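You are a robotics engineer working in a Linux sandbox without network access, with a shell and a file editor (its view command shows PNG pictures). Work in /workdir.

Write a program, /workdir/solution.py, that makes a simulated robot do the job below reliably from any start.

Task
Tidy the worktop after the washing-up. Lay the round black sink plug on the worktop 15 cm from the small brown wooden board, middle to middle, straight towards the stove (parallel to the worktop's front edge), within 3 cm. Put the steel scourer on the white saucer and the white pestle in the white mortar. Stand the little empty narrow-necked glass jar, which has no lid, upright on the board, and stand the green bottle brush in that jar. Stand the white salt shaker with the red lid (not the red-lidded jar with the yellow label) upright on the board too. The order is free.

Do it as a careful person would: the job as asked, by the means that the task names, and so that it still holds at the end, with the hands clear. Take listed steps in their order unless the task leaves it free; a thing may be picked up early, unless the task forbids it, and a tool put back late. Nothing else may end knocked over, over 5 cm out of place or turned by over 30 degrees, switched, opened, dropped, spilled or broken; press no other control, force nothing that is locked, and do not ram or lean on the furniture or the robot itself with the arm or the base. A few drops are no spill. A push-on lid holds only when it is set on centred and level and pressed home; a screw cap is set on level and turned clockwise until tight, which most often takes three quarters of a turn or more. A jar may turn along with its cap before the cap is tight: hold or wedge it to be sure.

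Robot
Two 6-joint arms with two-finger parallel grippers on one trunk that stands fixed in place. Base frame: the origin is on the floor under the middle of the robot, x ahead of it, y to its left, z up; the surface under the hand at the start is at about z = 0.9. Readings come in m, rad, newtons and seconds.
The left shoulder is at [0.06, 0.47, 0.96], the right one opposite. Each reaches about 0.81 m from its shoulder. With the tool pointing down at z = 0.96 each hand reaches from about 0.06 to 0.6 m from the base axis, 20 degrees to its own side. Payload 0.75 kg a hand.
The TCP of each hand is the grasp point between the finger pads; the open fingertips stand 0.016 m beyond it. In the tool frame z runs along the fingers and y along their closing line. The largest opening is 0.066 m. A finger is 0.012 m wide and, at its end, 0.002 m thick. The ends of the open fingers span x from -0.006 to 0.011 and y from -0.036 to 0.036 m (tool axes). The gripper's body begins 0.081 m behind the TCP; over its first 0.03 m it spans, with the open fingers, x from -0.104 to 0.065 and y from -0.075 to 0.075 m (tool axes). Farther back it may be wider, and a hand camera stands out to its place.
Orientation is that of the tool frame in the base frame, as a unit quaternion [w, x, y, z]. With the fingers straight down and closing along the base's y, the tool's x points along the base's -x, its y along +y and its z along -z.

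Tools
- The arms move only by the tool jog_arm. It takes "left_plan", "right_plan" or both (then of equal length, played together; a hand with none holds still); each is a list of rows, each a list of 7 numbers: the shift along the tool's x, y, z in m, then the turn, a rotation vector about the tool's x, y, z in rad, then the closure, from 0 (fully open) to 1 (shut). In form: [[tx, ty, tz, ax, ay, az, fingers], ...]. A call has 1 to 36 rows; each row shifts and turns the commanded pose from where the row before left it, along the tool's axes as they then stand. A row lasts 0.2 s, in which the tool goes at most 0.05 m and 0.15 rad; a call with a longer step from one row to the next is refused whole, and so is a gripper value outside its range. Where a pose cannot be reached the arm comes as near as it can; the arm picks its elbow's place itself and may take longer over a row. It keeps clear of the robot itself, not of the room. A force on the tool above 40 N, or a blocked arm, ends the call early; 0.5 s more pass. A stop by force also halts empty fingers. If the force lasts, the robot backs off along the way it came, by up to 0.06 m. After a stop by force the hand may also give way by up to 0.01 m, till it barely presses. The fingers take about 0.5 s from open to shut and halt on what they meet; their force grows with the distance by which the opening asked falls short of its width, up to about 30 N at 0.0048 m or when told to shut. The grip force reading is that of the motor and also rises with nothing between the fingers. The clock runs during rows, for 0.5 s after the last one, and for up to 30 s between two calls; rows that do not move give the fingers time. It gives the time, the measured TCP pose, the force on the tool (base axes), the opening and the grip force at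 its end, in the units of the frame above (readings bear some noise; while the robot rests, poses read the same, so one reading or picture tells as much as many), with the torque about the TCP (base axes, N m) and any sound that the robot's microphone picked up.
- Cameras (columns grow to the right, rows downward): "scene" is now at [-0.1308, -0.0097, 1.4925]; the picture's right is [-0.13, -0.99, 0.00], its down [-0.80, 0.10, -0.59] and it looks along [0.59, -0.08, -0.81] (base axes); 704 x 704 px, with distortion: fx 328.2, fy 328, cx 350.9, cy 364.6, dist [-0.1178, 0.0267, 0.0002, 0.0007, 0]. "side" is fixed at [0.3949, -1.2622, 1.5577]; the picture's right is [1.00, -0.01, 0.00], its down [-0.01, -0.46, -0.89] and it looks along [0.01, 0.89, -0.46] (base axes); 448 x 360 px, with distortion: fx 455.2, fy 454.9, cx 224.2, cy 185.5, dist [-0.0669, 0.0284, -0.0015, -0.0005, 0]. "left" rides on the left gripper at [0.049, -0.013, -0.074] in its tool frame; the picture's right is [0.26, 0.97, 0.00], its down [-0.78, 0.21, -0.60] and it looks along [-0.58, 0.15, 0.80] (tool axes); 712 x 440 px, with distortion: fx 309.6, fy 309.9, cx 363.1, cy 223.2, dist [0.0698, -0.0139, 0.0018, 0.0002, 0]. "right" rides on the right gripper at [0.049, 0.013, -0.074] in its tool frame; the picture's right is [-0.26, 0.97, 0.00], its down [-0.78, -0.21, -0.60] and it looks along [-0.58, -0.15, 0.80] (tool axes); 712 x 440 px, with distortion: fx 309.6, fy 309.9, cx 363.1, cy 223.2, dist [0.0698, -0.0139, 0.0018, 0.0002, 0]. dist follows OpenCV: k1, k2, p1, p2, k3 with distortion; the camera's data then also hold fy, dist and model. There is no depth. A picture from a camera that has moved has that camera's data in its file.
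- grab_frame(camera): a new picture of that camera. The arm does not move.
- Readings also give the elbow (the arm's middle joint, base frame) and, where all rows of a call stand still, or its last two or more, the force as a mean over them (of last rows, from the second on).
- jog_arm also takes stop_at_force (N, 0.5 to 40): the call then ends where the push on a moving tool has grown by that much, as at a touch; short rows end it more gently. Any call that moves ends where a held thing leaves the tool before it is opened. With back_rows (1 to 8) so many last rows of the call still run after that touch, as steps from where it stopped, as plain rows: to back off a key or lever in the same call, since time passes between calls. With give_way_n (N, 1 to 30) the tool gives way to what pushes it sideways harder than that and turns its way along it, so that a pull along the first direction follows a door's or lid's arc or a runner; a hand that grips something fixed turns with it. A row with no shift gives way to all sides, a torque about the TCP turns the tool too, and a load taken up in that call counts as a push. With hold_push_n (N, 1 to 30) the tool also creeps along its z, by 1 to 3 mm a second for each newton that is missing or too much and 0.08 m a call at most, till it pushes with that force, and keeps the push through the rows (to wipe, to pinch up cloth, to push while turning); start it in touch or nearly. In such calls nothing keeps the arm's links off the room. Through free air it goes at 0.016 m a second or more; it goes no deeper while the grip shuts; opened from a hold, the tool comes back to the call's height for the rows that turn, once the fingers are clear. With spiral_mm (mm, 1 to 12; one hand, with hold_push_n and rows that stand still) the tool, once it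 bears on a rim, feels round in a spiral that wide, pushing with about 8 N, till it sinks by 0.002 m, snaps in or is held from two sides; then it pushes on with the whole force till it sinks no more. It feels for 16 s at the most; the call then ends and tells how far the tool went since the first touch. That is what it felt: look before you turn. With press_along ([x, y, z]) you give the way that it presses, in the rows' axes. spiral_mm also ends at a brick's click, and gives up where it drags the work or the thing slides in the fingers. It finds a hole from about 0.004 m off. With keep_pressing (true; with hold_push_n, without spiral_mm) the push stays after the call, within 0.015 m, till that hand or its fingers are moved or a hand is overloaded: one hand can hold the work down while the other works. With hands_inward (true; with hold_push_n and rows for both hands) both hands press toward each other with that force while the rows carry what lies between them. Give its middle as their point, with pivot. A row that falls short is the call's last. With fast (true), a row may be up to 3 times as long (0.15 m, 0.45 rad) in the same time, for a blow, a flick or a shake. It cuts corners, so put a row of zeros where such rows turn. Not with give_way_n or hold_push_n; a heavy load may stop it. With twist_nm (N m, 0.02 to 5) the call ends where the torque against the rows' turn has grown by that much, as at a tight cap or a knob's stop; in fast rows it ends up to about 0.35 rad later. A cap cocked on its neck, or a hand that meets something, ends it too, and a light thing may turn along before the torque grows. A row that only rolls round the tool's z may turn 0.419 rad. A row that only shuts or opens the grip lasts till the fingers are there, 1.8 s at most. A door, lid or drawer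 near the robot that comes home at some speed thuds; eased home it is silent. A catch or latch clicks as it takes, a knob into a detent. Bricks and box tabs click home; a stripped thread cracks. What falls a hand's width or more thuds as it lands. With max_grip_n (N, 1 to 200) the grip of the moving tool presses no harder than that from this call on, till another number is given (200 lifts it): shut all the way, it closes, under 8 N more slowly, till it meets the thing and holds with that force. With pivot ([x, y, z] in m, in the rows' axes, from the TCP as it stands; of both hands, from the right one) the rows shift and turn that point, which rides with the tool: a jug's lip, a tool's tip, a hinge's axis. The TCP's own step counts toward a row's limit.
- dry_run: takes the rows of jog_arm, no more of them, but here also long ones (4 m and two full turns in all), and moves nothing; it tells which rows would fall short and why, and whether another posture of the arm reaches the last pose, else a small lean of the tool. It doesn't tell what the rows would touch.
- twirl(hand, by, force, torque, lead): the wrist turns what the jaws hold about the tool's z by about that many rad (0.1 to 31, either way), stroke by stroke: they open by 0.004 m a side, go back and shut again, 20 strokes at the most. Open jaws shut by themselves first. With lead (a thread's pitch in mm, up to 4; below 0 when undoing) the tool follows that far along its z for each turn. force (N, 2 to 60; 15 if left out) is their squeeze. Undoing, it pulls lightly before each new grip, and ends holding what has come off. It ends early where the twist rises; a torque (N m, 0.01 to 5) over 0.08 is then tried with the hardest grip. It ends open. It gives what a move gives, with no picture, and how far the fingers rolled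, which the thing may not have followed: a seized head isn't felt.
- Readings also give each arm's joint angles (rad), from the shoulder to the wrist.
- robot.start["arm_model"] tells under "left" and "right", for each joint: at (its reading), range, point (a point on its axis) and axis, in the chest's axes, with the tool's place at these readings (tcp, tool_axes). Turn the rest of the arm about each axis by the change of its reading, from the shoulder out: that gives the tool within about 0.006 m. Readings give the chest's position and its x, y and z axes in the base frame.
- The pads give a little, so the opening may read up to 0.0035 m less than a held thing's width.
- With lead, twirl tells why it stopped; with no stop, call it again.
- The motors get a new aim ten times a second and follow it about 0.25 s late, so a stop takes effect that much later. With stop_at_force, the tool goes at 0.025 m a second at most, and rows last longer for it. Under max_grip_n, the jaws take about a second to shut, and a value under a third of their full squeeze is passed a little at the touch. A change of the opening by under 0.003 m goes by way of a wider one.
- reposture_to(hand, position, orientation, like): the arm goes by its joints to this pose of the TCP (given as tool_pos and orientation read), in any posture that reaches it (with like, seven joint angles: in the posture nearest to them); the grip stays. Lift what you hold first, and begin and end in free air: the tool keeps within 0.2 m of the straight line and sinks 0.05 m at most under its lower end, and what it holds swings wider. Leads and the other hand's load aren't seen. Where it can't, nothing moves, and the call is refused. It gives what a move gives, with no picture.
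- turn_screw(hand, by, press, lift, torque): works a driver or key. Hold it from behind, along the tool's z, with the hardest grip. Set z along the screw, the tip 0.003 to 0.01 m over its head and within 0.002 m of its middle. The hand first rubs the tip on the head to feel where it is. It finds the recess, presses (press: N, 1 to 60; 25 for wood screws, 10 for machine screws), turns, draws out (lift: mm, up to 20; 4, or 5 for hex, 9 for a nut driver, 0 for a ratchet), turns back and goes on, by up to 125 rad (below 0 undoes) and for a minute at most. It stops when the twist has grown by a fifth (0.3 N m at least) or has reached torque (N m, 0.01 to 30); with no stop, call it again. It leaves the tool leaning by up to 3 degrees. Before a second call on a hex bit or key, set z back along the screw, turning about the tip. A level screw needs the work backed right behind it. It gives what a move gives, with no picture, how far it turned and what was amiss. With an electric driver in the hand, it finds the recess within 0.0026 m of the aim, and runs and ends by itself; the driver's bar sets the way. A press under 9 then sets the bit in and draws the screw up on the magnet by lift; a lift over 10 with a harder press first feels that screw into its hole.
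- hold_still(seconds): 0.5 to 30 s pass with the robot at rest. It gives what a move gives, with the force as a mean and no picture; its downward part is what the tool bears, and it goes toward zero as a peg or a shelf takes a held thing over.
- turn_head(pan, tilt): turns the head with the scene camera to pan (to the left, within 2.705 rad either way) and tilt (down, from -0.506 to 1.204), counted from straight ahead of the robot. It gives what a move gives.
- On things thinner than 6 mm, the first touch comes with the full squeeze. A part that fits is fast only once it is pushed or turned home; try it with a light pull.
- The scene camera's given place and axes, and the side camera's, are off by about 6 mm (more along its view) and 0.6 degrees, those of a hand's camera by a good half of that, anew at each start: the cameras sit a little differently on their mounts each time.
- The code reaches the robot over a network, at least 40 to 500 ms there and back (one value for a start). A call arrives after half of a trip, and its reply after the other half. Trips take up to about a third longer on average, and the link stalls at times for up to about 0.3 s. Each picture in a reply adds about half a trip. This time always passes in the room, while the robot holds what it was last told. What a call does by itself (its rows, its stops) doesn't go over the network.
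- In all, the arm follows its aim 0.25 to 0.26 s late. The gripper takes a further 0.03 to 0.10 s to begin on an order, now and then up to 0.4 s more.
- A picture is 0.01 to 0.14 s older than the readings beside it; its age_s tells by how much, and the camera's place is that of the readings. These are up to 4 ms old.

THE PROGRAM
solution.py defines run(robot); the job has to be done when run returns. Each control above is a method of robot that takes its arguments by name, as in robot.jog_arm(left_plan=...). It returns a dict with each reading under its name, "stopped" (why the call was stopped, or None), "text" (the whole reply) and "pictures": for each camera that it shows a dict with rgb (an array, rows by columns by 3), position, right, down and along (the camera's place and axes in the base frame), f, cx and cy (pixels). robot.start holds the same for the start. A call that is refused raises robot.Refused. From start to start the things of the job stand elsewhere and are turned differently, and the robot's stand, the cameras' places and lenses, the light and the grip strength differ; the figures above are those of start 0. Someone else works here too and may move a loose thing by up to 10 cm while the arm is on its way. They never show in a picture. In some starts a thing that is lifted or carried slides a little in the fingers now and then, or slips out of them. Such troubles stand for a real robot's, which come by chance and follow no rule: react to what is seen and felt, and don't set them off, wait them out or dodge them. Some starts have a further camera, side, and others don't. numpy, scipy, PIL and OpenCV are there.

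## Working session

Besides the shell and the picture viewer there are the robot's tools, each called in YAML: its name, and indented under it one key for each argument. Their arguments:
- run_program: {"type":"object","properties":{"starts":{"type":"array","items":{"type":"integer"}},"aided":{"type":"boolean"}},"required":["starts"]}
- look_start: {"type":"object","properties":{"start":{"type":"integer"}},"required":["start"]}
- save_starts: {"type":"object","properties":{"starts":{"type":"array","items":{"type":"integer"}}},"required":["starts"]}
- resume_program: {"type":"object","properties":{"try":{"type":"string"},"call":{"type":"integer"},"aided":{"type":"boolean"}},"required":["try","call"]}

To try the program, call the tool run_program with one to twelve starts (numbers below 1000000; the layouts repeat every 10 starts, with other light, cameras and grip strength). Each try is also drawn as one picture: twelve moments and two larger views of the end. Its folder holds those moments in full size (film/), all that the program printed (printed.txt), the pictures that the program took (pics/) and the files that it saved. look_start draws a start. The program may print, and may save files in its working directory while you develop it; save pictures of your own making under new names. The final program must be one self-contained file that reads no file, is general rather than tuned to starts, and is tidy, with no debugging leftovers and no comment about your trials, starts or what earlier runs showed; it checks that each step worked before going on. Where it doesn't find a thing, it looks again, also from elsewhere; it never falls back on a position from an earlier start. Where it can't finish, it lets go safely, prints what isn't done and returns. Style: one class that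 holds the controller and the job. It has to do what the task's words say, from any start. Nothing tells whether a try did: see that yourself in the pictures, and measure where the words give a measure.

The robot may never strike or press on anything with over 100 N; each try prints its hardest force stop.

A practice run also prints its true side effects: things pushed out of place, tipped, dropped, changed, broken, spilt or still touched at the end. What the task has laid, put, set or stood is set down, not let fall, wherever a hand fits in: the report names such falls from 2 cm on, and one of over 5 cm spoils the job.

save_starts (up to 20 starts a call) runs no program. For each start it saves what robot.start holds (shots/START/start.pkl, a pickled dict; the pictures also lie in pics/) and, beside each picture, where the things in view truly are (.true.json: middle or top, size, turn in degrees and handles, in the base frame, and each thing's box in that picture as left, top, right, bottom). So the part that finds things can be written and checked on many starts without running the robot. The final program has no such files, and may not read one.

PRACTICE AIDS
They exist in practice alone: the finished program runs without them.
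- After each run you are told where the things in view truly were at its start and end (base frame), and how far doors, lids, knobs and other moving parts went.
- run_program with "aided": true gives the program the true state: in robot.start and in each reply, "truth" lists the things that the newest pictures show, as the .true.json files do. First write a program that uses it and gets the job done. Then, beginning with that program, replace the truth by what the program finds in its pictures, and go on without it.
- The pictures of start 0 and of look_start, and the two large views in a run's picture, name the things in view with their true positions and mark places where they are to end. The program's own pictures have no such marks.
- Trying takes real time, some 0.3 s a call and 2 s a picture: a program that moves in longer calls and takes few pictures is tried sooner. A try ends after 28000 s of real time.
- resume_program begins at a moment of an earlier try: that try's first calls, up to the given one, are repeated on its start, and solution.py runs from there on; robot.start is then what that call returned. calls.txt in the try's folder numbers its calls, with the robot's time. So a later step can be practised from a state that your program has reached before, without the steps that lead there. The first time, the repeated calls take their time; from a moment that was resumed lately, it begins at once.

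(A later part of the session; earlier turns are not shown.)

```bash
cd /workdir && cat src/c_xcalib.py src/d_plan.py
```

```text
    # ------------------------------------------------------------------ calibration

    def fingertip_rating(self, hand, view):
        """A function that rates shifts of the hand's camera by the dark fingertips' outline in the view."""
        position, axes = self.pose(hand)
        light = cv2.GaussianBlur(np.log(view.rgb.mean(2, dtype=np.float32) + 20), (0, 0), 0.8)
        edges = self.FINGERTIP_EDGES + (0, self.width(hand) / 2, 0)
        edges = np.vstack([edges, edges[:, ::-1] * (1, -1, 1)])
        points = np.linspace(edges[:, 0], edges[:, 1], 12)[1:-1].reshape(-1, 3)
        steps = np.tile(edges[:, 1] - edges[:, 0], (10, 1))

        def rating(shifts, level):
            pixels, ahead = (np.array(self.project(view, position + (spots - shifts[:, None]) @ axes.T))
                             for spots in (points, points + 0.01 * steps))
            outward = (ahead - pixels)[::-1] / np.linalg.norm(ahead - pixels, axis=0) * (1.2, 3, 8)[level]
            outward[1] *= -1
            return np.tanh(self.sample(light, *(pixels + outward)) - self.sample(light, *(pixels - outward))).mean(1)

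        return rating

    def measure_mount(self, hand, ratings):
        """Finds how far the hand's camera sits from where it should."""
        fits = [self.climb(lambda shifts, level: sum(rating(shifts, level) for rating in ratings), np.zeros(3),
                           (0.004, 0.004, 0.004), (2, 2, 2, 1, 1, 1, 1, 0, 0, 0), 200) for _ in range(3)]
        hand.mount = hand.mount + max(fits, key=lambda fit: fit[1])[0]

    def measure_wrist(self, hand, view):
        """Finds the errors of the wrist's joints by the board; gives how far from its place the hand sees it."""
        board = self.things["board"]
        position, axes = self.pose(hand)
        frame = np.array([board.long_side, np.cross(self.UP, board.long_side), self.UP])
        points, steps, weight = self.board_outline((view.position - board.foot)[None] @ frame.T)
        spread = np.array([0.012, 0.012, 0.004, 0.04, 0.04, 0.04])

        def rating(rows, level):
            back = self.twist(hand, position, axes, rows[:, 3:])
            outline = position + (board.foot + points @ frame + rows[:, None, :3] - position) @ back
            return (self.edge_match(view, np.float32(outline), np.float32(steps @ frame @ back), weight, level)[0]
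                    - 0.012 * ((rows / spread) ** 2).sum(1))

        fits = [self.climb(rating, np.zeros(6), 0.8 * spread, (2,) * 5 + (1,) * 5 + (0,) * 5, 400) for _ in range(4)]
        row, score = max(fits, key=lambda fit: fit[1])
        if score < 0.55:
            raise self.Setback(f"the {hand.side} hand does not see the board where it was")
        hand.wrist_errors = hand.wrist_errors + row[3:]
        return row[:3]

    # ------------------------------------------------------------------ planning

    def targets(self, name):
        """The places where the foot of a thing may go, the best first, and the height to bring it in at."""
        if name in ("scourer", "pestle", "brush"):
            host = self.things[self.HOSTS[name]]
            floor, rim = self.FLOORS[self.HOSTS[name]], self.PROFILES[self.HOSTS[name]][-1][1]
            return [host.foot + floor * self.UP], rim - floor + 0.03
        board = self.things["board"]
        if name == "plug":
            return [board.foot + self.PLUG_DISTANCE * self.along_edge], 0.03
        places = [(0.043, 0), (0.043, -0.016), (0.043, 0.016)]
        if self.is_home(self.PARTNERS[name]):
            places += [(lengthwise, sideways) for lengthwise in (0.054, -0.054) for sideways in (-0.028, 0, 0.028)]
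        frame = np.array([board.long_side * (1 if name == "shaker" else -1), np.cross(self.UP, board.long_side)])
        return list(board.foot + self.BOARD[2] * self.UP + places @ frame), 0.03

    def strain(self, angles, gap):
        """The cost of a series of poses: little room, a stretched arm, a wrist twisted or near its dead point."""
        least = gap.min(-1)
        cost = ((np.maximum(0.03 - least, 0) / 0.015) ** 2 + 2 * np.maximum(0.85 - angles[..., 2].min(-1), 0)
                + 3 * np.maximum(np.abs(angles[..., 3]).max(-1) - 1.05, 0)
                + 5 * np.maximum(0.22 - np.abs(angles[..., 4]).min(-1), 0))
        return np.where((least < -0.002 - self.leeway()) | (np.ptp(angles[..., 3], axis=-1) > 0.9), np.inf, cost)

    def grasps(self, hand, name):
        """The ways in which this hand can take the thing, the best first."""
        thing, grip = self.things[name], self.GRIPS[name]
        least, best, most = grip.tilts
        point, depth = thing.foot + grip.height * thing.axis, grip.depth
        if thing.axis[2] > 0.7:
            tilt, swing = map(np.ravel, np.meshgrid(np.arange(least, most + 0.01, 0.1), self.SWINGS))
            axes = self.axes(self.bearing(hand, point) + swing, tilt)
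        else:
            tilt, swing = map(np.ravel, np.meshgrid(np.arange(max(least, 1.0), 2.5, 0.1), (-0.2, -0.1, 0, 0.1, 0.2)))
            axes = self.turn(thing.axis, swing) @ self.axes(np.arctan2(*thing.axis[1::-1]), tilt - np.pi / 2)
            depth, swing = max(0.0175 - (point[2] - self.WORKTOP), 0), 4 * swing
        position = point - depth * axes[..., 2]
        way = position[:, None] - np.linspace(0, self.STANDOFF, 5)[:, None] * axes[:, None, :, 2]
        way = np.concatenate([way, position[:, None] + self.LIFT * self.UP], 1)
        way_axes = np.broadcast_to(axes[:, None], way.shape + (3,))
        cost = self.strain(*self.assess(hand, way, way_axes, grip.opening, skip=[name]))
        cost += np.abs(tilt - best) + np.abs(swing) + self.whim(len(cost), self.failures[name])
        return [Record(cost=cost[i], tilt=tilt[i], position=position[i], axes=axes[i],
                       load=Record(name=name, foot=axes[i].T @ (thing.foot - position[i]), axis=axes[i].T @ thing.axis))
                for i in np.argsort(cost) if np.isfinite(cost[i])]

    def placing(self, hand, start, load, feet, height, lying=False):
        """The best way for this hand, coming from a pose, to stand or lay its load at one of the places, or None."""
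        name, grip = load.name, self.GRIPS[load.name]
        if not len(feet):
            return None
        which, swing = map(np.ravel, np.meshgrid(range(len(feet)), self.SWINGS))
        foot = np.array(feet)[which]
        axes = self.axes(self.bearing(hand, foot) + swing, np.arctan2(-load.axis[0], -load.axis[2]) - lying * np.pi / 2,
                         np.arcsin(load.axis[1]) * (load.axis[0] < -0.5))
        if lying:
            foot += grip.width / 2 * self.UP - self.height_of(name) / 2 * axes @ load.axis
        position = foot - axes @ load.foot
        down = position[:, None] + np.linspace(0, height, 4)[:, None] * self.UP
        away = position[:, None] - np.linspace(0, self.RETREAT, 4)[:, None] * axes[:, None, :, 2]
        way_axes = np.broadcast_to(axes[:, None], down.shape + (3,))
        host = [self.HOSTS[name]] if name == "scourer" else []
        first = self.assess(hand, down, way_axes, grip.width, skip=[name, *host])
        second = self.assess(hand, away, way_axes, self.release_opening(name), skip=[name, *host])
        cost = self.strain(*(np.concatenate(pair, 1) for pair in zip(first, second)))
        cost += np.abs(swing) + 0.1 * (which > 0) + 2 * (which > 2) + self.whim(len(cost), self.failures[name])
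        cost += 0.8 * (first[0][:, -1, 4] * self.joints(hand, *start)[0][4] < 0)
        balls = self.load_balls(load)
        room = self.gap_to_things(position[:, None] + balls[:, :3] @ np.swapaxes(axes, 1, 2), balls[:, 3],
                                  [name, "board", self.HOSTS.get(name)])
        cost[room < 0.006] = np.inf
        i = cost.argmin()
        if np.isfinite(cost[i]):
            return Record(cost=cost[i], foot=foot[i], axis=axes[i] @ load.axis if lying else self.UP, axes=axes[i],
                          height=height, final=False)
        return None

    def release_opening(self, name):
        return min(self.GRIPS[name].width + 0.04, self.FULL_OPENING)

    def carry_plan(self, name, feet, height, lying=False):
        """The best way for one hand to take the thing to one of the places, or None."""
        best = None
        for hand in self.hands.values():
            tried = set()
            for grasp in self.grasps(hand, name):
                if grasp.tilt in tried or (best and grasp.cost > best.cost):
                    continue
                tried.add(grasp.tilt)
                place = self.placing(hand, (grasp.position, grasp.axes), grasp.load, feet, height, lying)
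                if place and (best is None or grasp.cost + place.cost < best.cost):
                    best = Record(cost=grasp.cost + place.cost, name=name, hand=hand, grasp=grasp, place=place)
        return best

    def cost_after(self, plan, name):
        """What it would cost to bring a thing home once the plan has been carried out."""
        was = self.things[plan.name]
        self.things[plan.name] = plan.place
        onward = self.carry_plan(name, *self.targets(name))
        self.things[plan.name] = was
        return onward.cost if onward else np.inf

    def free_spots(self, name):
        """Free places on the worktop between the two arms, the roomiest first."""
        spots = np.array([(self.front + x, y, self.WORKTOP) for x in np.arange(0.08, 0.29, 0.04)
                          for y in np.arange(-0.16, 0.161, 0.04)])
        room = self.gap_to_things(spots[:, None] + 0.005 * self.UP, self.GRIPS[name].width / 2, [name])
        spots, room = spots[room > 0.025], room[room > 0.025]
        return spots[np.argsort(np.abs(spots[:, 1]) - 3 * np.minimum(room, 0.07))[:10]]

    def relays(self, name, lying):
        """Plans that put a thing down on a free spot, from where it can be brought home."""
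        plans = [self.carry_plan(name, [spot], 0.03, lying) for spot in self.free_spots(name)]
        plans = [plan for plan in plans if plan and np.linalg.norm(plan.place.foot - self.things[name].foot) > 0.04]
        for plan in plans:
            plan.rank = plan.cost + self.cost_after(plan, name) + 3
        return [plan for plan in plans if np.isfinite(plan.rank)]

    def plan_for(self, name):
        """How to bring a thing home, or else to where it can be taken in a better way."""
        feet, height = self.targets(name)
        choices = [[foot] for foot in feet[:3]] + [feet] * (len(feet) > 3)
        plans = [plan for plan in (self.carry_plan(name, choice, height) for choice in choices) if plan]
        partner = self.PARTNERS.get(name)
        for plan in plans:
            plan.place.final = True
            plan.rank = plan.cost + 0.1 * (plan is not plans[0])
            if partner in self.things and not self.is_home(partner):
                plan.rank += min(self.cost_after(plan, partner), 20)
        if name != "brush" and min((plan.cost for plan in plans), default=np.inf) > 5:
            plans += self.relays(name, lying=False)
        if not plans and self.things[name].axis[2] < 0.7:
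            plans = self.relays(name, lying=True)
        return min(plans, key=lambda plan: plan.rank, default=None)

    def next_plan(self, names):
        """The first of the things that can be moved with room to spare, or else the easiest."""
        plans = []
        for name in names:
            plan = self.plan_for(name)
            if plan and plan.cost < 2.5:
                return plan
            plans += [plan] if plan else []
        return min(plans, key=lambda plan: plan.cost, default=None)

    def is_home(self, name):
        thing = self.things.get(name)
        host = self.things.get(self.HOSTS.get(name, "board"))
        if thing is None or host is None:
            return False
        offset = thing.foot - host.foot
        if name == "plug":
            return np.linalg.norm((offset - self.PLUG_DISTANCE * self.along_edge)[:2]) < 0.02
        if name == "brush":
            return np.linalg.norm(offset[:2]) < 0.03 and thing.axis[2] > 0.7
        if name in self.HOSTS:
            return np.linalg.norm(offset[:2]) < {"scourer": 0.035, "pestle": 0.05}[name]
        reach = np.abs([offset @ host.long_side, offset @ np.cross(self.UP, host.long_side)])
        return thing.axis[2] > 0.95 and (reach < self.BOARD[:2] / 2 - 0.016).all()
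```

```bash
cd /workdir && cat src/e_job.py; cat dev/aided.py
```

```text
    # ------------------------------------------------------------------ looking round

    def watch(self, hand, point, distance, best=0.5, skip=()):
        """Brings the hand's camera to where it sees the point beyond the fingertips."""
        tilt, swing = map(np.ravel, np.meshgrid(np.arange(0.2, 1.1, 0.1), np.arange(-0.6, 0.61, 0.2)))
        axes = self.axes(self.bearing(hand, point) + swing, tilt)
        sight = axes @ (distance * np.array([-0.33, 0, 0.944]))
        position = point - sight - axes @ (0.049, 0, -0.074)
        cost = self.strain(*self.assess(hand, position[:, None], axes[:, None], self.FULL_OPENING))
        in_the_way = self.gap_to_things(point - np.linspace(0.2, 1, 9)[:, None] * sight[:, None], 0.035, skip)
        cost += np.abs(tilt - best) + np.abs(swing) + 30 * np.maximum(-in_the_way, 0)
        cost += self.whim(len(cost), self.failures[self.busy_with])
        if not np.isfinite(cost.min()):
            raise self.Setback(f"the {hand.side} hand has no view of the place")
        if hand.closure:
            self.set_fingers(hand, self.FULL_OPENING)
        self.travel(hand, position[cost.argmin()], axes[cost.argmin()])

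    @contextmanager
    def keeping_high(self):
        """Makes the hands stay above things that may not have been found so far."""
        self.headroom = 0.13
        try:
            yield
        finally:
            self.headroom = 0.0

    def scene_view(self):
        for hand in self.hands.values():
            if not hand.load:
                self.park(hand)
        return self.look("scene")

    def calibrate(self, hand):
        """Measures the hand's camera and wrist; gives how far from its known place the hand sees the board."""
        ratings = [self.fingertip_rating(hand, self.look(hand.side))]
        self.watch(hand, self.things["board"].foot + self.BOARD[2] * self.UP, 0.36)
        picture = self.grab(hand.side)
        self.measure_mount(hand, ratings + [self.fingertip_rating(hand, self.make_view(picture, hand))])
        offset = self.measure_wrist(hand, self.make_view(picture, hand))
        self.park(hand)
        return offset

    def prepare(self):
        """Makes the three cameras agree on the board."""
        self.call("turn_head", pan=0.05 + 0.15 * (0, 1, -1)[self.failures["view"] % 3], tilt=0.8)
        view = self.scene_view()
        self.find_front_edge(view)
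        self.things.clear()
        self.take_stock([view])
        if "board" not in self.things:
            raise self.Setback("the board is not to be seen")
        board = self.things["board"]
        with self.keeping_high():
            offsets = [self.calibrate(hand) for hand in self.hands.values()]
        if np.linalg.norm(self.refit([self.look("scene")], "board", board, 0.02).foot - board.foot) > 0.006:
            raise self.Setback("the board has been moved")
        offset = np.mean(offsets, axis=0) * (1, 1, 0)
        self.scene_offset += offset
        self.front += offset[0]
        for thing in self.things.values():
            thing.foot = thing.foot + offset
        self.prepared = True

    def look_out(self, hand, point):
        """A list with the hand's view of the place from above, if it can get one."""
        views = []
        with self.keeping_high():
            try:
                self.watch(hand, point, 0.38)
                views.append(self.look(hand.side))
            except self.Setback as setback:
                print(f"Setback: {setback}.")
        self.park(hand)
        return views

    def survey(self):
        """Finds the things with the scene camera; the hands' cameras help at first and when any is missing."""
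        self.scene = self.scene_view()
        views = [self.scene]
        self.take_stock(views)
        if any(hand.load for hand in self.hands.values()):
            return
        if self.missing():
            self.background = None
        middle = self.things["board"].foot[1] + 0.1 if "board" in self.things else 0.0
        for spots in ((("left", 0.34, middle), ("right", 0.27, middle)),
                      (("left", 0.2, middle + 0.22), ("right", 0.15, middle - 0.3)),
                      (("left", 0.4, middle + 0.15), ("right", 0.38, middle - 0.12))):
            if self.background:
                break
            for side, depth, y in spots:
                views += self.look_out(self.hands[side], np.array([self.front + depth, y, self.WORKTOP + 0.05]))
            for name in self.FAINT:
                if name not in self.backdrops:
                    self.things.pop(name, None)
            self.take_stock(views)
            if not self.missing():
                self.background = self.without(views[0], self.ORDER + self.BASES)

    def missing(self):
        return [name for name in self.ORDER + self.BASES if name not in self.things]

    # ------------------------------------------------------------------ taking and setting down

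    def holds(self, hand):
        return self.width(hand) > 0.45 * self.GRIPS[hand.load.name].width

    def held(self, hand):
        position, axes = self.pose(hand)
        return Record(foot=position + axes @ hand.load.foot, axis=axes @ hand.load.axis)

    def take_as_load(self, hand, name, thing):
        position, axes = self.pose(hand)
        hand.load = Record(name=name, foot=axes.T @ (thing.foot - position), axis=axes.T @ thing.axis)

    def is_felt_for(self, name):
        """Whether the fingertips feel for the worktop beside the thing, as its height is hard to see."""
        return name in ("scourer", "brush")

    def examine(self, hand, name, reach):
        """Measures the place of a thing with the hand's camera. The first look also sets the hand right.

        A weak match, or one out of reach, may be another thing or a part of one that has been moved;
        it is believed only when a new survey has found nothing better.
        """
        known, first = self.things[name], reach > 0.02
        trust, felt = self.trust(name, known), self.is_felt_for(name)
        found = self.refit([self.look(hand.side)], name, known, 0.03 if trust == 1 else reach,
                           depth=0.0 if felt else 0.007, turning=0.05 * (known.axis[2] < 0.7))
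        close = np.linalg.norm(found.foot - known.foot) < reach
        least = max(0.75 * self.SOUGHT[name][0], first * trust * self.GRIPS[name].sure)
        if found.score < least or (trust == 1 and not close):
            self.doubts.append((name, known.foot))
            known.score = np.inf
            raise self.Setback(f"the {name} is not where it was")
        if first and close and not felt:
            offset = np.clip(hand.offset + 0.8 * (found.foot - known.foot), -0.016, 0.016)
            found.foot = found.foot - (offset - hand.offset)
            hand.offset = offset
        self.things[name] = found

    def pick(self, hand, name, grasp):
        grip, axes = self.GRIPS[name], grasp.axes
        self.set_fingers(hand, grip.opening)
        self.travel(hand, grasp.position - self.STANDOFF * axes[:, 2], axes)
        hand.way_out = Record(position=self.pose(hand)[0], opening=grip.opening)
        stages = {"plug": (0.05, 0.008, 0.0), "scourer": (0.05, 0.012, 0.012), "brush": (0.05, 0.012, 0.012)}
        for reach, distance in zip((0.026, 0.014, 0.013), stages.get(name, (0.05, 0.0, 0.0))):
            self.examine(hand, name, reach)
            position = self.things[name].foot - axes @ grasp.load.foot - distance * axes[:, 2]
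            if np.linalg.norm(self.pose(hand)[0] - position) > 0.0025:
                self.go(hand, position, axes, tolerance=0.0015 + 0.03 * distance)
        if self.is_felt_for(name):
            self.touch_down(hand, axes[:, 2], 0.0, 0.03)
        self.disturbed.add(name)
        self.set_fingers(hand, grip.width + 0.004, rows=3)
        self.set_fingers(hand, 0)
        if not 0.45 * grip.width < self.width(hand) < grip.width + 0.011:
            raise self.Setback(f"the fingers missed the {name}")
        self.backdrops[name] = self.without(self.scene, [name], 0.012)
        self.take_as_load(hand, name, self.things.pop(name))
        if self.is_felt_for(name):
            hand.load.foot = grasp.load.foot
        self.go(hand, self.pose(hand)[0] + (self.LIFT + 0.005) * self.UP, axes, speed=0.008, tolerance=0.006, tries=2)
        hand.way_out = None

    def check_place(self, hand):
        """Makes sure that the thing which the load goes on, in or beside has not been moved."""
        name = self.HOSTS.get(hand.load.name, "board")
        view, known = self.look("scene"), self.things[name]
        there = self.recheck(view, name)
        if there and there.score > 0.75 * known.score:
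            found = there
        else:
            found = self.find_anew([view], name)
            if found.score < max(self.SOUGHT[name][0], 1.3 * there.score if there else 0.0):
                return
        if 0.012 < np.linalg.norm(found.foot - known.foot) < 0.15:
            self.things[name] = found
            raise self.Setback(f"the {name} has been moved")

    def sight_brush(self, hand, helper, reach):
        """Measures where the held brush is beside the jar's mouth, with two cameras."""
        jar, scene, close = self.things["jar"], self.look("scene"), self.look(helper.side)
        scene.free[:] = 1
        seen = self.refit([close], "jar", jar, 0.022, turning=0.04)
        if seen.score < 0.7 * self.SOUGHT["jar"][0]:
            raise self.Setback("the jar is not where it was")
        close.position += jar.foot - seen.foot + self.height_of("jar") * (jar.axis - seen.axis)
        brush = self.refit([scene, close], "brush", self.held(hand), reach, 0.4 * reach, 0.12)
        if brush.score < 0.7 * self.SOUGHT["brush"][0]:
            raise self.Setback("the brush is not to be seen over the jar")
        self.take_as_load(hand, "brush", brush)

    def thread_brush(self, hand):
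        """Leads the brush's handle through the jar's neck while the other hand watches."""
        helper = next(other for other in self.hands.values() if other is not hand)
        mouth = self.things["jar"].foot + self.height_of("jar") * self.UP
        self.watch(helper, mouth, 0.22, best=0.8, skip=["jar"])
        reach = 0.04
        for height in (0.022, 0.008):
            for attempt in range(7):
                self.sight_brush(hand, helper, reach)
                reach = 0.015
                brush, axes = self.held(hand), self.pose(hand)[1]
                miss = mouth + height * self.UP - brush.foot
                if np.linalg.norm(miss[:2]) < 0.0025 and abs(miss[2]) < 0.006 and brush.axis[2] > 0.997:
                    break
                if attempt == 6:
                    raise self.Setback("the brush does not come to rest over the jar")
                if brush.axis[2] <= 0.997:
                    axes = self.turn(np.cross(brush.axis, self.UP), 1.0) @ axes
                self.go(hand, mouth + height * self.UP - axes @ hand.load.foot, axes, speed=0.006)
        self.shift(hand, miss * (1, 1, 0))
        if self.touch_down(hand, -self.UP, 0.0, 0.02 - miss[2]):
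            raise self.Setback("the brush has met the jar's rim")
        for depth in (0.035, 0.06):
            self.go(hand, mouth - depth * (axes @ hand.load.axis) - axes @ hand.load.foot, axes, speed=0.005,
                    tolerance=0.003, tries=2)

    def put(self, hand, place):
        name = hand.load.name
        position = place.foot - place.axes @ hand.load.foot
        self.travel(hand, position + place.height * self.UP, place.axes)
        self.go(hand, position + place.height * self.UP, place.axes, tolerance=0.003, tries=2)
        if not self.holds(hand):
            raise self.Setback(f"the {name} has slipped out of the fingers")
        if place.final:
            self.check_place(hand)
        hand.way_out = Record(position=self.pose(hand)[0], opening=self.release_opening(name))
        if name == "brush" and place.final:
            self.thread_brush(hand)
        else:
            self.go(hand, position + 0.018 * self.UP, place.axes, speed=0.008, tries=1)
        self.touch_down(hand, -self.UP, self.held(hand).foot[2] - place.foot[2] - 0.011, 0.05)
        self.things[name] = Record(foot=place.foot, axis=place.axis, score=0.0)
        self.let_go(hand)

    def let_go(self, hand):
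        """Opens the fingers slowly and draws them back."""
        name, hand.load = hand.load.name, None
        self.set_fingers(hand, self.GRIPS[name].width + 0.003, rows=3)
        self.set_fingers(hand, self.release_opening(name), rows=3)
        hand.way_out = None
        self.shift(hand, -self.RETREAT * self.pose(hand)[1][:, 2])

    # ------------------------------------------------------------------ the job

    def advance(self):
        """Moves one thing on; gives False when there is nothing more that can be done."""
        for hand in self.hands.values():
            if hand.load:
                self.busy_with = hand.load.name
                self.put(hand, self.place_for_load(hand))
                return True
        names = [name for name in self.ORDER if self.failures[name] < self.MOST_FAILURES and not self.is_home(name)
                 and name in self.things and self.HOSTS.get(name, "board") in self.things]
        plan = self.next_plan([name for name in names if name != "brush"])
        if plan is None and "brush" in names and self.is_home("jar"):
            plan = self.plan_for("brush")
        if plan is None:
            self.failures.update(names * 2)
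            self.background = None
            return bool(names)
        self.busy_with = plan.name
        self.pick(plan.hand, plan.name, plan.grasp)
        self.put(plan.hand, plan.place)
        return True

    def place_for_load(self, hand):
        """Where a held thing goes: home if that can be done, or else on a free spot."""
        name, pose = hand.load.name, self.pose(hand)
        if self.HOSTS.get(name, "board") in self.things and self.failures[name] < self.MOST_FAILURES:
            place = self.placing(hand, pose, hand.load, *self.targets(name))
            if place:
                place.final = True
                return place
        spots = self.free_spots(name)
        place = self.placing(hand, pose, hand.load, spots, 0.03, lying=name == "brush")
        if place is None and name in self.TALL:
            place = self.placing(hand, pose, hand.load, spots, 0.03, lying=True)
        if place is None:
            raise self.Setback(f"there is no place for the {name}")
        return place

    def recover(self):
        """Takes the hands out of close quarters after a setback."""
        for hand in self.hands.values():
            if hand.load and not self.holds(hand):
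                hand.load = None
            way_out, hand.way_out = hand.way_out, None
            if way_out:
                if not hand.load:
                    self.set_fingers(hand, way_out.opening, rows=3)
                self.go(hand, way_out.position, self.pose(hand)[1], tries=1)

    def leave(self):
        """Sets down whatever is still held, right where it is if need be, and takes the hands clear."""
        for hand in self.hands.values():
            if hand.load:
                self.failures[hand.load.name] = self.MOST_FAILURES
                with suppress(self.Setback):
                    self.put(hand, self.place_for_load(hand))
            if hand.load:
                with suppress(self.Setback):
                    self.touch_down(hand, -self.UP, 0.0, 0.3)
                with suppress(self.Setback):
                    self.let_go(hand)
            with suppress(self.Setback):
                self.park(hand)

    def work(self):
        """Looks round and moves one thing at a time until all is tidy or nothing helps."""
        for _ in range(self.MOST_ROUNDS):
            try:
                self.busy_with = "view"
                if not self.prepared:
                    self.prepare()
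                self.survey()
                if not self.advance():
                    break
            except self.Setback as setback:
                print(f"Setback: {setback}.")
                self.failures[self.busy_with] += 1
                with suppress(self.Setback):
                    self.recover()
        self.leave()
        undone = [name for name in self.ORDER if not self.is_home(name)]
        print("Not done: " + ", ".join(undone) + "." if undone else "The worktop is tidy.")


def run(robot):
    Tidier(robot).work()
import sys,pickle,time,traceback,copy,os; sys.path.insert(0,'/workdir/dev')
from geo import *; from truth import *; import build
B=build.load()
mm=lambda v:np.round(np.asarray(v)*1000,1).tolist()
class A(B.Tidier):
    """logs only"""
    def __init__(s,robot):
        s.log=[]; s.T={}; s.f=open('dev.txt','w'); s.tag='start'; s.n=0; s.note(robot.start); super().__init__(robot)
        s.log.append(('start',{k:v for k,v in robot.start.items() if k!='pictures'},None,dict(s.T),None))
    def say(s,*a): print('%d t=%.0f'%(s.n,s.reading['t']),*a,file=s.f,flush=True)
    def note(s,r):
        for t in r.get('truth') or []: s.T[t['name']]=t
    def call(s,c,**k):
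        r=super().call(c,**k); s.n+=1; s.note(r)
        if r.get('stopped'): s.say('STOP',c,r['stopped'])
        snd=[l for l in r['text'].split('\n') if 'sound' in l.lower() or 'thud' in l.lower()]
        if snd: s.say('SOUND',snd)
        return r
    def state(s): return copy.deepcopy({k:v for k,v in vars(s).items() if k in('things','front','along_edge','scene_offset','hands','doubts','disturbed','failures','background_','prepared')})
    def grab(s,cam):
        c=super().grab(cam); d={k:v for k,v in c.items() if k!='rgb'}; d['png']=cv2.imencode('.png',c['rgb'])[1]; d['camera']=cam; d['call']=s.n
        tag=[f.name for f in traceback.extract_stack() if f.name in('prepare','calibrate','survey','examine','check_place','sight_brush','verify','inspect_load','extra')][-1]
        s.log.append((tag+' '+s.tag,d,{k:v for k,v in s.reading.items() if k not in('text','pictures','truth')},dict(s.T),s.state())); return c
    def err(s,n,thing):
        t=s.T.get(NAMES.get(n))
        if not t: return ''
        return np.round((thing.foot+thing.axis*t['size'][2]/2-t['centre'])*1000).astype(int).tolist()
    def stock(s): return ' '.join('%s%s:%.2f%s'%(n[:3],'*'*bool(n in s.ORDER and s.is_home(n)),getattr(t,'score',0),str(s.err(n,t)[:2]).replace(' ','')) for n,t in s.things.items())+' MISSING %s'%[n for n in s.SOUGHT if n not in s.things]
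    def take_stock(s,v):
        super().take_stock(v); s.say('#%d stock'%(len(s.log)-1),len(v),s.stock())
    def prepare(s):
        super().prepare(); s.say('offset',mm(s.scene_offset),[(mm(h.mount),np.degrees(h.wrist_errors).round(1).tolist()) for h in s.hands.values()])
    def examine(s,hand,name,reach):
        try: super().examine(hand,name,reach)
        finally:
            th=s.things[name]; p,R=s.pose(hand); g=th.foot+s.GRIPS[name].height*th.axis
            s.say('#%d  examine'%(len(s.log)-1),name,'%.2f'%getattr(th,'score',0),'err',s.err(name,th),'in tool',mm(R.T@(g-p)))
    def pick(s,hand,name,grasp):
        s.tag=name; s.say('PICK',name,hand.side,'tilt %.2f cost %.1f'%(grasp.tilt,grasp.cost),mm(s.things[name].foot)); super().pick(hand,name,grasp); s.extra(hand,'picked')
    def extra(s,hand,w):
        s.grab(hand.side); t=s.T.get(NAMES[s.tag],{}); s.say('#%d  '%(len(s.log)-1),w,'width',s.width(hand),'truth',t.get('centre'),t.get('tilt'),'err',s.err(s.tag,s.held(hand)) if hand.load else '')
    def put(s,hand,place):
        s.say('PUT',hand.load.name,place.final,'cost %.1f'%place.cost,mm(place.foot)); super().put(hand,place); s.extra(hand,'placed')
    def let_go(s,hand):
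        s.extra(hand,'touch'); super().let_go(hand)
    def touch_down(s,hand,d,*most):
        P=[s.pose(hand)[0]@d]; F=[s.reading[hand.side+'_force']@d]; old=s.shift
        def sh(*a,**k): old(*a,**k); P.append(s.pose(hand)[0]@d); F.append(s.reading[hand.side+'_force']@d)
        s.shift=sh
        try: return super().touch_down(hand,d,*most)
        finally: del s.shift; s.say('   steps',mm(np.diff(P)),'F',np.round(F).astype(int).tolist())
    def sight_brush(s,hand,helper,*r):
        super().sight_brush(hand,helper,*r); b=s.held(hand); j=s.things['jar']; t=s.T.get('bottle brush')
        s.say('#%d  sight'%(len(s.log)-1),'tip-mouth',mm(b.foot-j.foot-[0,0,.092]),'axis',b.axis.round(3),'mid-jar',mm(b.foot+.095*b.axis-j.foot),*(('true',mm(np.array(t['centre'])-s.T['bottle brush jar']['centre']+[0,0,.046]),t['tilt']) if t else ()))
    def recover(s):
        s.say('RECOVER'); super().recover()
def run(robot):
    a=A(robot); init=a.Setback.__init__
    def loud(e,m): a.say('SETBACK',m); init(e,m)
    a.Setback.__init__=loud
    try: a.work()
    except Exception: a.say(traceback.format_exc()); print('CRASH')
    finally: a.say('END cpu %.0f'%time.process_time()); pickle.dump(a.log,open('log.pkl','wb'))

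class Faulty(A):
    """practice only: drops loads and falsifies remembered places, to exercise the recovery"""
    def __init__(s,robot,seed):
        s.rng=np.random.default_rng(seed); r=s.rng; kind=seed//1000
        s.drop=set(r.choice(s.ORDER,3,replace=False)) if kind%2 else set()
        s.move=set(r.choice(s.ORDER,4,replace=False)) if not kind%2 else set()
        s.movehost=set(r.choice(s.ORDER,3,replace=False)) if not kind%2 else set()
        if kind==3: s.drop={'jar','shaker','brush'}
        s.carry=None; super().__init__(robot); s.say('FAULTS',s.drop,s.move,s.movehost)
    def falsify(s,n):
        th=s.things[n]
        for _ in range(300):
            a=s.rng.uniform(0,6.28); m=s.rng.uniform(.03,.1)*np.array([np.cos(a),np.sin(a),0]); f=th.foot+m
            r=.075 if n=='board' else np.max(s.PROFILES[n],axis=0)[0]
            P=f+(np.linspace(0,.19,8)[:,None]*th.axis if n=='brush' else 0*m[None])+.005*UP
            if s.gap_to_things(P[None],r,[n]+['board']*(n=='jar'))[0]>.005 and s.front+r<P[:,0].min() and P[:,0].max()<s.front+.44-r:
                th.foot=f; s.say('FAULT belief of',n,mm(m)); return True
    def next_plan(s,names):
        p=super().next_plan(names)
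        if p is None: return p
        return s.spoil(p) or p
    def spoil(s,p):
        n=p.name; host=s.HOSTS.get(n,'board'); k=None
        if n in s.move: s.move.discard(n); k=n
        elif n in s.movehost and not any(s.is_home(o) for o in s.ORDER if o!='plug' and s.HOSTS.get(o,'board')==host): s.movehost.discard(n); k=host
        if k:
            was=s.things[k].foot
            if s.falsify(k):
                q=super().plan_for(n)
                if q: return q
                s.things[k].foot=was
    def plan_for(s,n):
        p=super().plan_for(n); s.movehost.discard('brush')
        return (s.spoil(p) or p) if p and n=='brush' else p
    def put(s,hand,place):
        if hand.load.name in s.drop: s.drop.discard(hand.load.name); s.carry=s.rng.uniform(.05,1)
        super().put(hand,place)
    def play(s,hand,poses,speed,**o):
        if s.carry is None or not hand.load: return super().play(hand,poses,speed,**o)
        k=max(1,int(s.carry*len(poses))); s.carry=None; super().play(hand,poses[:k],speed,**o)
        s.say('FAULT drop',hand.load.name,mm(s.held(hand).foot)); s.set_fingers(hand,.066); s.set_fingers(hand,0); raise s.Setback('let fall for practice')
def run(robot):
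    seed=int(os.getcwd().split('start')[-1].split('_')[0]); a=Faulty(robot,seed) if 1000<=seed<10000 else A(robot); init=a.Setback.__init__
    def loud(e,m): a.say('SETBACK',m); init(e,m)
    a.Setback.__init__=loud
    try: a.work()
    except Exception: a.say(traceback.format_exc()); print('CRASH')
    finally: a.say('END cpu %.0f'%time.process_time()); pickle.dump(a.log,open('log.pkl','wb'))
```

```bash
cd /workdir && cat dev/lg.sh; cat dev/ev.py; cat dev/t21.py; grep -v "steps\|examine" runs/015_start1004/dev.txt | cut -c1-260
```

```text
#!/bin/bash
# compact log
grep -v RECOVER $1/dev.txt | sed -E 's/ t=[0-9]+//; s/ MISSING \[\]//; s/ ket:[0-9.]+//; s/, /,/g' | cut -c1-${2:-200}
import sys,time,glob,copy; sys.path.insert(0,'/workdir/dev')
from geo import *; from data import shot; from truth import *; import build; from sheet import sheet
B=build.load()
def mk(d): return B.Tidier(Record(start=d))
_L={}
def log(run):
    if run not in _L: _L.clear(); _L[run]=pickle.load(open(f'/workdir/runs/{run}/log.pkl','rb'))
    return _L[run]
def pic(e): c=dict(e[1]); c['rgb']=cv2.imdecode(c['png'],1); return c
def at(run,i):
    "controller in the state of log entry i, its view, truth"
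    L=log(run); e=L[i]; t=mk(L[0][1]); st=copy.deepcopy(e[4])
    for k,h in st.pop('hands').items(): vars(t.hands[k]).update(vars(h))
    vars(t).update(st); t.reading=e[2]; c=pic(e)
    return t,t.make_view(c,t.hands.get(c['camera'])),e[3]
def err(n,thing,T):
    t=T[NAMES[n]]; return np.round((thing.foot+thing.axis*t['size'][2]/2-t['centre'])*1000).astype(int).tolist()
def outline(t,v,name,thing,im,col=(0,255,0),k=1,off=(0,0)):
    foot=np.float32(thing.foot)[None]
    if name=='board':
        ax=np.float32(thing.long_side)[None]; fr=np.float32(np.stack([ax,np.cross(UP,ax),0*ax+UP],1)); P,S,W=t.board_outline(np.einsum("nij,nj->ni", fr, v.position - foot))
    else:
        fr,d,h=t.own_axes(v,foot,np.float32(thing.axis)[None]); P,S,W=t.round_outline(name,d,h)
    P=(foot[:,None]+P@fr)[0]; u,w=t.project(v,P)
    for a,b,c in zip(u,w,W[0]):
        if c>0.25 and abs(a)<5000 and abs(b)<5000: cv2.circle(im,(int(((a-off[0]+.5)*k-.5)*16),int(((b-off[1]+.5)*k-.5)*16)),14,col,-1,cv2.LINE_AA,4)
def show(t,v,things={},k=None,box=None,mask=False):
    if box is None: box=(170,230,610,470) if v.rgb.shape[0]==704 else (0,0,712,440)
    k=k or 712/(box[2]-box[0]); im=v.rgb.copy()
    if mask: im[v.free==0]//=2
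    im=cv2.resize(im[box[1]:box[3],box[0]:box[2]],None,fx=k,fy=k,interpolation=cv2.INTER_CUBIC)
    for n,th in (things.items() if isinstance(things,dict) else things): outline(t,v,n,th,im,k=k,off=box[:2])
    return im
if __name__=='__main__':
    ims=[];lab=[]
    for a in sys.argv[3:]:
        run,idx=a.split(':')
        for i in map(int,idx.split(',')):
            t,v,T=at(run,i); L=log(run); ims.append(show(t,v,L[min(i+1,len(L)-1)][4]['things'] if sys.argv[2]=='o' else {})); lab.append(f'{run} {i} {L[i][0]}')
    sheet(ims,lab,'/workdir/tmp/s.png',int(sys.argv[1]))
# replay of surveys with the backgrounds rebuilt from the log
from ev import *
def stock(t,T): return ' '.join('%s%s:%.2f%s'%(n[:3],'*'*bool(n in t.ORDER and t.is_home(n)),h.score,str(err(n,h,T)[:2]).replace(' ','') if NAMES.get(n) in T else '') for n,h in t.things.items())+str(t.missing())
def backs(run,i):
    L=log(run); t0,v0,_=at(run,7); t0.things=L[10][4]['things']; bg=t0.without(v0,[n for n in t0.ORDER if n in t0.things]); D={}; last=7
    for j in range(8,i):
        e=L[j]
        if e[0].startswith('survey') and e[1]['camera']=='scene': last=j
        if e[0].startswith('extra') and L[j-1][0].startswith('examine') and any(h.load for h in e[4]['hands'].values()): D[e[0].split()[1]]=(last,j-1)
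    for n,(a,b) in D.items():
        t,v,_=at(run,a); t.things=L[b][4]['things']; D[n]=t.without(v,[n],0.012)
    return bg,D
def replay(run,i):
    t,v,T=at(run,i); t.background,t.backdrops=backs(run,i)
    for h in t.things.values():
        if not hasattr(h,'score'): h.score=0.
    return t,v,T
if __name__=='__main__':
  for a in sys.argv[1:]:
    run,idx=a.split(':'); L=log(run)
    if idx=='last': idx=str([j for j,e in enumerate(L) if e[0].startswith('survey') and e[1]['camera']=='scene'][-1])
    for i in map(int,idx.split(',')):
        t,v,T=replay(run,i); c=time.time(); t.take_stock([v]); print(run[4:],i,stock(t,T),t.things['pestle'].axis.round(1) if 'pestle' in t.things else '','%.1f'%(time.time()-c))
0 t=0 FAULTS {np.str_('pestle'), np.str_('scourer'), np.str_('brush')} set() set()
4 t=9 #1 stock 1 boa:0.95[-14,-1] ket:0.53 plu:0.96[-13,-3] sha:0.57[-19,-3] spi:0.72 sau:0.73[-13,-6] mor:0.71[-15,-7] bru:0.89[-15,2] sco:0.51[-27,-6] jar:0.31[-15,-2] pes:0.52[-24,-3] MISSING []
13 t=29 offset [11.4, 12.7, 0.0] [([2.0, 0.5, -6.0], [3.4, -0.5, 2.2]), ([3.5, 0.4, -1.2], [0.4, -1.5, 1.3])]
14 t=29 #7 stock 1 boa:0.95[-2,12] ket:0.52 plu:0.95[-2,9] sha:0.59[-7,10] spi:0.72 sau:0.73[-1,7] mor:0.71[-4,6] bru:0.90[-3,15] sco:0.51[-16,7] jar:0.38[-5,9] pes:0.50[-2,9] MISSING []
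20 t=45 #9 stock 3 boa:0.95[-2,12] ket:0.52 plu:0.95[-2,9] spi:0.55 sau:0.73[-1,7] mor:0.71[-4,6] bru:0.90[-3,15] sha:0.41[-6,10] sco:0.53[-11,10] jar:0.34[-7,13] pes:0.39[-10,9] MISSING []
20 t=45 PICK scourer left tilt 0.30 cost 0.0 [467.1, 58.5, 900.0]
42 t=75 #13   picked width 0.0553 truth [0.477, 0.052, 0.947] 10 err [13, -8, 0]
42 t=75 PUT scourer True cost 0.0 [376.9, 182.1, 908.0]
43 t=77 FAULT drop scourer [463.3, 75.6, 952.9]
45 t=80 SETBACK let fall for practice
45 t=80 RECOVER
47 t=84 #14 stock 1 boa:0.95[-2,12] ket:0.54 plu:0.96[-2,9] spi:0.72 sau:0.76[-1,7] mor:0.72[-4,6] bru:0.89[-3,15] sha:0.60[-7,10] jar:0.40[-6,9] pes:0.50[-2,9] MISSING ['scourer']
54 t=102 #16 stock 3 boa:0.95[-2,12] ket:0.54 plu:0.96[-2,9] spi:0.54 sau:0.76[-1,7] mor:0.72[-4,6] bru:0.89[-3,15] sha:0.41[-6,10] sco:0.35[-15,5] jar:0.35[-5,11] pes:0.39[-10,8] MISSING []
54 t=102 PICK plug right tilt 0.60 cost 0.3 [378.1, -23.6, 900.0]
69 t=126 #20   picked width 0.0106 truth [0.38, -0.036, 0.927] 2 err [-1, 0, 4]
69 t=126 PUT plug True cost 0.0 [410.1, -322.3, 900.0]
85 t=142 #22   touch width 0.0104 truth [0.415, -0.322, 0.912] 1 err [-1, 1, 3]
89 t=148 #23   placed width 0.0513 truth [0.414, -0.321, 0.912] 0 err 
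91 t=152 #24 stock 1 boa:0.95[-2,12] ket:0.54 spi:0.72 sau:0.75[-1,7] mor:0.72[-4,6] bru:0.89[-3,14] sha:0.61[-7,10] sco:0.28[-15,5] jar:0.42[-6,9] pes:0.47[-2,9] plu*:0.95[-5,13] MISSING []
91 t=152 PICK pestle left tilt 0.80 cost 0.0 [465.0, -66.7, 900.0]
104 t=169 #28   picked width 0.0149 truth [0.469, -0.075, 0.99] 0 err [-3, 11, 5]
104 t=169 PUT pestle True cost 0.1 [661.0, 232.0, 912.0]
105 t=173 FAULT drop pestle [600.2, 121.1, 1001.7]
106 t=174 SOUND ['heard: thud']
107 t=176 SETBACK let fall for practice
107 t=176 RECOVER
109 t=180 #29 stock 1 boa:0.95[-2,12] ket:0.54 spi:0.73 sau:0.74[-1,7] mor:0.70[-4,6] bru:0.86[-3,15] sha:0.59[-7,10] sco:0.24[-15,5] jar:0.42[-4,10] plu*:0.96[-5,13] pes:0.51[-3,7] MISSING []
109 t=180 PICK pestle left tilt 1.00 cost 0.3 [601.1, 116.4, 900.0]
126 t=205 #33   picked width 0.0166 truth [0.605, 0.108, 0.99] 1 err [-3, 10, 3]
126 t=205 PUT pestle True cost 0.1 [660.9, 232.0, 912.0]
144 t=224 #35   touch width 0.0164 truth [0.666, 0.218, 0.975] 2 err [-2, 12, 2]
148 t=229 #36   placed width 0.0587 truth [0.668, 0.217, 0.974] 0 err 
150 t=233 #37 stock 1 boa:0.95[-2,12] ket:0.54 spi:0.73 sau:0.75[-1,7] mor:0.70[-4,6] bru:0.88[-3,15] sha:0.60[-7,10] sco:0.29[-15,5] jar:0.41[-5,10] plu*:0.95[-5,13] pes*:0.52[-7,15] MISSING []
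150 t=233 PICK jar right tilt 0.70 cost 0.1 [592.6, -114.4, 900.0]
153 t=243 SETBACK the jar is not where it was
153 t=243 RECOVER
157 t=250 #39 stock 1 boa:0.95[-2,12] ket:0.54 spi:0.71 sau:0.75[-1,7] mor:0.69[-4,6] bru:0.87[-3,14] sha:0.61[-7,10] sco:0.30[-15,5] jar:0.31[-5,10] plu*:0.95[-5,13] pes*:0.51[-7,15] MISSING []
157 t=250 PICK jar right tilt 0.80 cost 0.2 [592.6, -114.4, 900.0]
171 t=271 #43   picked width 0.0365 truth [0.599, -0.128, 0.956] 1 err [7, 13, -4]
171 t=271 PUT jar True cost 0.3 [367.7, -156.5, 912.0]
190 t=292 #45   touch width 0.0365 truth [0.36, -0.165, 0.958] 0 err [9, 11, -5]
194 t=297 #46   placed width 0.0661 truth [0.36, -0.165, 0.958] 0 err 
196 t=301 #47 stock 1 boa:0.87[-1,11] ket:0.55 spi:0.71 sau:0.75[-1,7] mor:0.70[-4,6] bru:0.90[-3,15] sha:0.59[-7,10] sco:0.29[-15,5] plu*:0.97[-5,13] pes*:0.51[-7,15] jar*:0.38[0,10] MISSING []
196 t=301 PICK shaker right tilt 0.90 cost 0.4 [673.7, -92.9, 900.0]
199 t=310 SETBACK the shaker is not where it was
199 t=310 RECOVER
203 t=317 #49 stock 1 boa:0.93[-2,11] ket:0.54 spi:0.72 sau:0.75[-1,7] mor:0.69[-4,6] bru:0.89[-3,14] sha:0.47[-7,10] sco:0.29[-15,5] plu*:0.96[-5,13] pes*:0.52[45,28] jar*:0.39[0,10] MISSING []
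203 t=317 PICK shaker right tilt 0.90 cost 0.5 [673.7, -92.9, 900.0]
206 t=327 SETBACK the shaker is not where it was
206 t=327 RECOVER
210 t=334 #51 stock 1 boa:0.93[-2,11] ket:0.54 spi:0.71 sau:0.75[-1,7] mor:0.71[-4,6] bru:0.88[-3,14] sha:0.38[-7,10] sco:0.31[-24,-10] plu*:0.95[-5,13] pes*:0.52[-7,15] jar*:0.38[0,10] MISSING []
210 t=334 PICK shaker right tilt 0.90 cost 0.5 [673.7, -92.9, 900.0]
223 t=353 #55   picked width 0.0416 truth [0.682, -0.104, 0.983] 1 err [5, 10, -4]
223 t=353 PUT shaker True cost 0.9 [452.9, -188.8, 912.0]
224 t=355 STOP jog_arm stopped in row 3 (right hand): the force on the tool passed its limit at 40 N (the readings are from after the stop); the commanded pose is now the measured one
224 t=355 SETBACK the right arm did not arrive (stopped in row 3 (right hand): the force on the tool passed its limit at 40 N (the readings are from after the stop); the commanded pose is now the measured one)
224 t=355 RECOVER
225 t=355 #56 stock 1 boa:0.93[-2,11] ket:0.35 spi:0.71 sau:0.74[-1,7] mor:0.69[-4,6] bru:0.74[-2,14] sco:0.28[-24,-10] plu*:0.95[-5,13] pes*:0.51[-7,15] jar*:0.39[-1,10] MISSING ['shaker']
225 t=355 PUT shaker True cost 1.1 [452.7, -189.2, 912.0]
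226 t=361 STOP jog_arm stopped in row 3 (right hand): the force on the tool passed its limit at 40 N (the readings are from after the stop); the commanded pose is now the measured one
226 t=361 SETBACK the right arm did not arrive (stopped in row 3 (right hand): the force on the tool passed its limit at 40 N (the readings are from after the stop); the commanded pose is now the measured one)
226 t=361 RECOVER
227 t=361 #57 stock 1 boa:0.93[-2,11] ket:0.37 spi:0.71 sau:0.74[-1,7] mor:0.68[-4,6] bru:0.85[-3,14] sco:0.30[-23,-9] plu*:0.93[-5,13] pes*:0.51[45,28] jar*:0.39[-1,10] MISSING ['shaker']
227 t=361 PUT shaker True cost 1.1 [452.8, -189.2, 912.0]
228 t=364 STOP jog_arm stopped in row 3 (right hand): the force on the tool passed its limit at 40 N (the readings are from after the stop); the commanded pose is now the measured one
228 t=364 SETBACK the right arm did not arrive (stopped in row 3 (right hand): the force on the tool passed its limit at 40 N (the readings are from after the stop); the commanded pose is now the measured one)
228 t=364 RECOVER
229 t=364 #58 stock 1 boa:0.93[-2,11] ket:0.37 spi:0.71 sau:0.75[-1,7] mor:0.68[-4,6] bru:0.87[-3,14] sco:0.29[-23,-9] plu*:0.93[-5,13] pes*:0.53[-7,15] jar*:0.39[-1,10] MISSING ['shaker']
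229 t=364 PUT shaker True cost 1.0 [452.7, -189.3, 912.0]
230 t=370 STOP jog_arm stopped in row 3 (right hand): the force on the tool passed its limit at 40 N (the readings are from after the stop); the commanded pose is now the measured one
230 t=370 SETBACK the right arm did not arrive (stopped in row 3 (right hand): the force on the tool passed its limit at 40 N (the readings are from after the stop); the commanded pose is now the measured one)
230 t=370 RECOVER
231 t=370 #59 stock 1 boa:0.94[-2,11] ket:0.40 spi:0.71 sau:0.75[-1,7] mor:0.69[-4,6] bru:0.91[-3,14] sco:0.30[-23,-9] plu*:0.93[-5,13] pes*:0.51[45,28] jar*:0.39[-1,10] MISSING ['shaker']
231 t=370 PUT shaker True cost 1.3 [452.7, -173.2, 912.0]
232 t=375 STOP jog_arm stopped in row 3 (right hand): the force on the tool passed its limit at 40 N (the readings are from after the stop); the commanded pose is now the measured one
232 t=375 SETBACK the right arm did not arrive (stopped in row 3 (right hand): the force on the tool passed its limit at 40 N (the readings are from after the stop); the commanded pose is now the measured one)
232 t=375 RECOVER
233 t=375 #60 stock 1 boa:0.93[-2,11] ket:0.39 spi:0.71 sau:0.74[-1,7] mor:0.69[-4,6] bru:0.95[-3,13] sco:0.29[-23,-9] plu*:0.92[-5,13] pes*:0.52[-7,15] jar*:0.39[-1,10] MISSING ['shaker']
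233 t=375 PUT shaker False cost 0.8 [378.8, 0.0, 900.0]
258 t=403 #61   touch width 0.0412 truth [0.369, -0.006, 0.956] 1 err [10, 5, -6]
262 t=409 #62   placed width 0.0661 truth [0.37, -0.006, 0.956] 0 err 
264 t=415 #63 stock 1 boa:0.94[-2,11] ket:0.55 spi:0.68 sau:0.74[-1,7] mor:0.68[-4,6] bru:0.88[-3,15] sco:0.29[-23,-9] plu*:0.95[-5,13] pes*:0.54[-7,15] jar*:0.38[0,10] sha:0.32[0,9] MISSING []
264 t=415 PICK brush right tilt 1.85 cost 1.6 [385.3, -379.8, 904.5]
291 t=446 #67   picked width 0.0077 truth [0.394, -0.492, 0.93] 89 err [-4, 36, -6]
291 t=446 PUT brush True cost 1.3 [359.9, -155.0, 917.0]
292 t=453 FAULT drop brush [271.8, -246.1, 1067.2]
293 t=455 SOUND ['heard: thud']
294 t=456 SETBACK let fall for practice
294 t=456 RECOVER
296 t=460 #68 stock 1 boa:0.82[-3,11] ket:0.53 spi:0.68 sau:0.75[-1,7] mor:0.69[-4,6] sco:0.30[-23,-9] plu*:0.94[-5,13] pes*:0.52[-7,15] jar*:0.37[-1,10] sha:0.32[0,9] bru:0.70[2,11] MISSING []
297 t=460 #69 stock 1 boa:0.91[-2,11] ket:0.55 spi:0.68 sau:0.74[-1,7] mor:0.70[-4,6] sco:0.29[-23,-9] plu*:0.97[-5,13] pes*:0.53[-7,15] jar*:0.39[-1,10] sha:0.32[1,9] bru:0.71[2,11] MISSING []
305 t=486 #71 stock 3 boa:0.91[-2,11] ket:0.55 spi:0.68 sau:0.74[-1,7] mor:0.69[-4,6] sco:0.29[-23,-9] plu*:0.97[-5,13] pes*:0.53[-7,15] jar*:0.39[-1,10] sha:0.32[0,9] bru:0.52[2,11] MISSING []
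306 t=486 #72 stock 1 boa:0.92[-2,11] ket:0.54 spi:0.67 sau:0.75[-1,7] mor:0.69[-4,6] sco:0.28[-23,-9] plu*:0.97[-5,13] pes*:0.52[-7,15] jar*:0.40[1,10] sha:0.32[0,9] bru:0.53[-3,10] MISSING []
312 t=515 #74 stock 3 boa:0.91[-2,11] ket:0.54 spi:0.67 sau:0.75[-1,7] mor:0.69[-4,6] sco:0.28[-23,-9] plu*:0.97[-5,13] pes*:0.53[48,29] jar*:0.39[0,10] sha:0.32[0,9] bru:0.56[-16,5] MISSING []
313 t=515 #75 stock 1 boa:0.91[-2,11] ket:0.55 spi:0.68 sau:0.75[-1,7] mor:0.69[-4,6] sco:0.29[-23,-9] plu*:0.96[-5,13] pes*:0.54[45,28] jar*:0.41[0,10] sha:0.32[0,9] bru:0.55[-16,5] MISSING []
319 t=540 #77 stock 3 boa:0.91[-2,11] ket:0.55 spi:0.68 sau:0.75[-1,7] mor:0.69[-4,6] sco:0.29[-23,-9] plu*:0.96[-5,13] pes*:0.55[45,28] jar*:0.41[0,10] sha:0.32[1,9] bru:0.55[-16,5] MISSING []
319 t=540 END cpu 140
```

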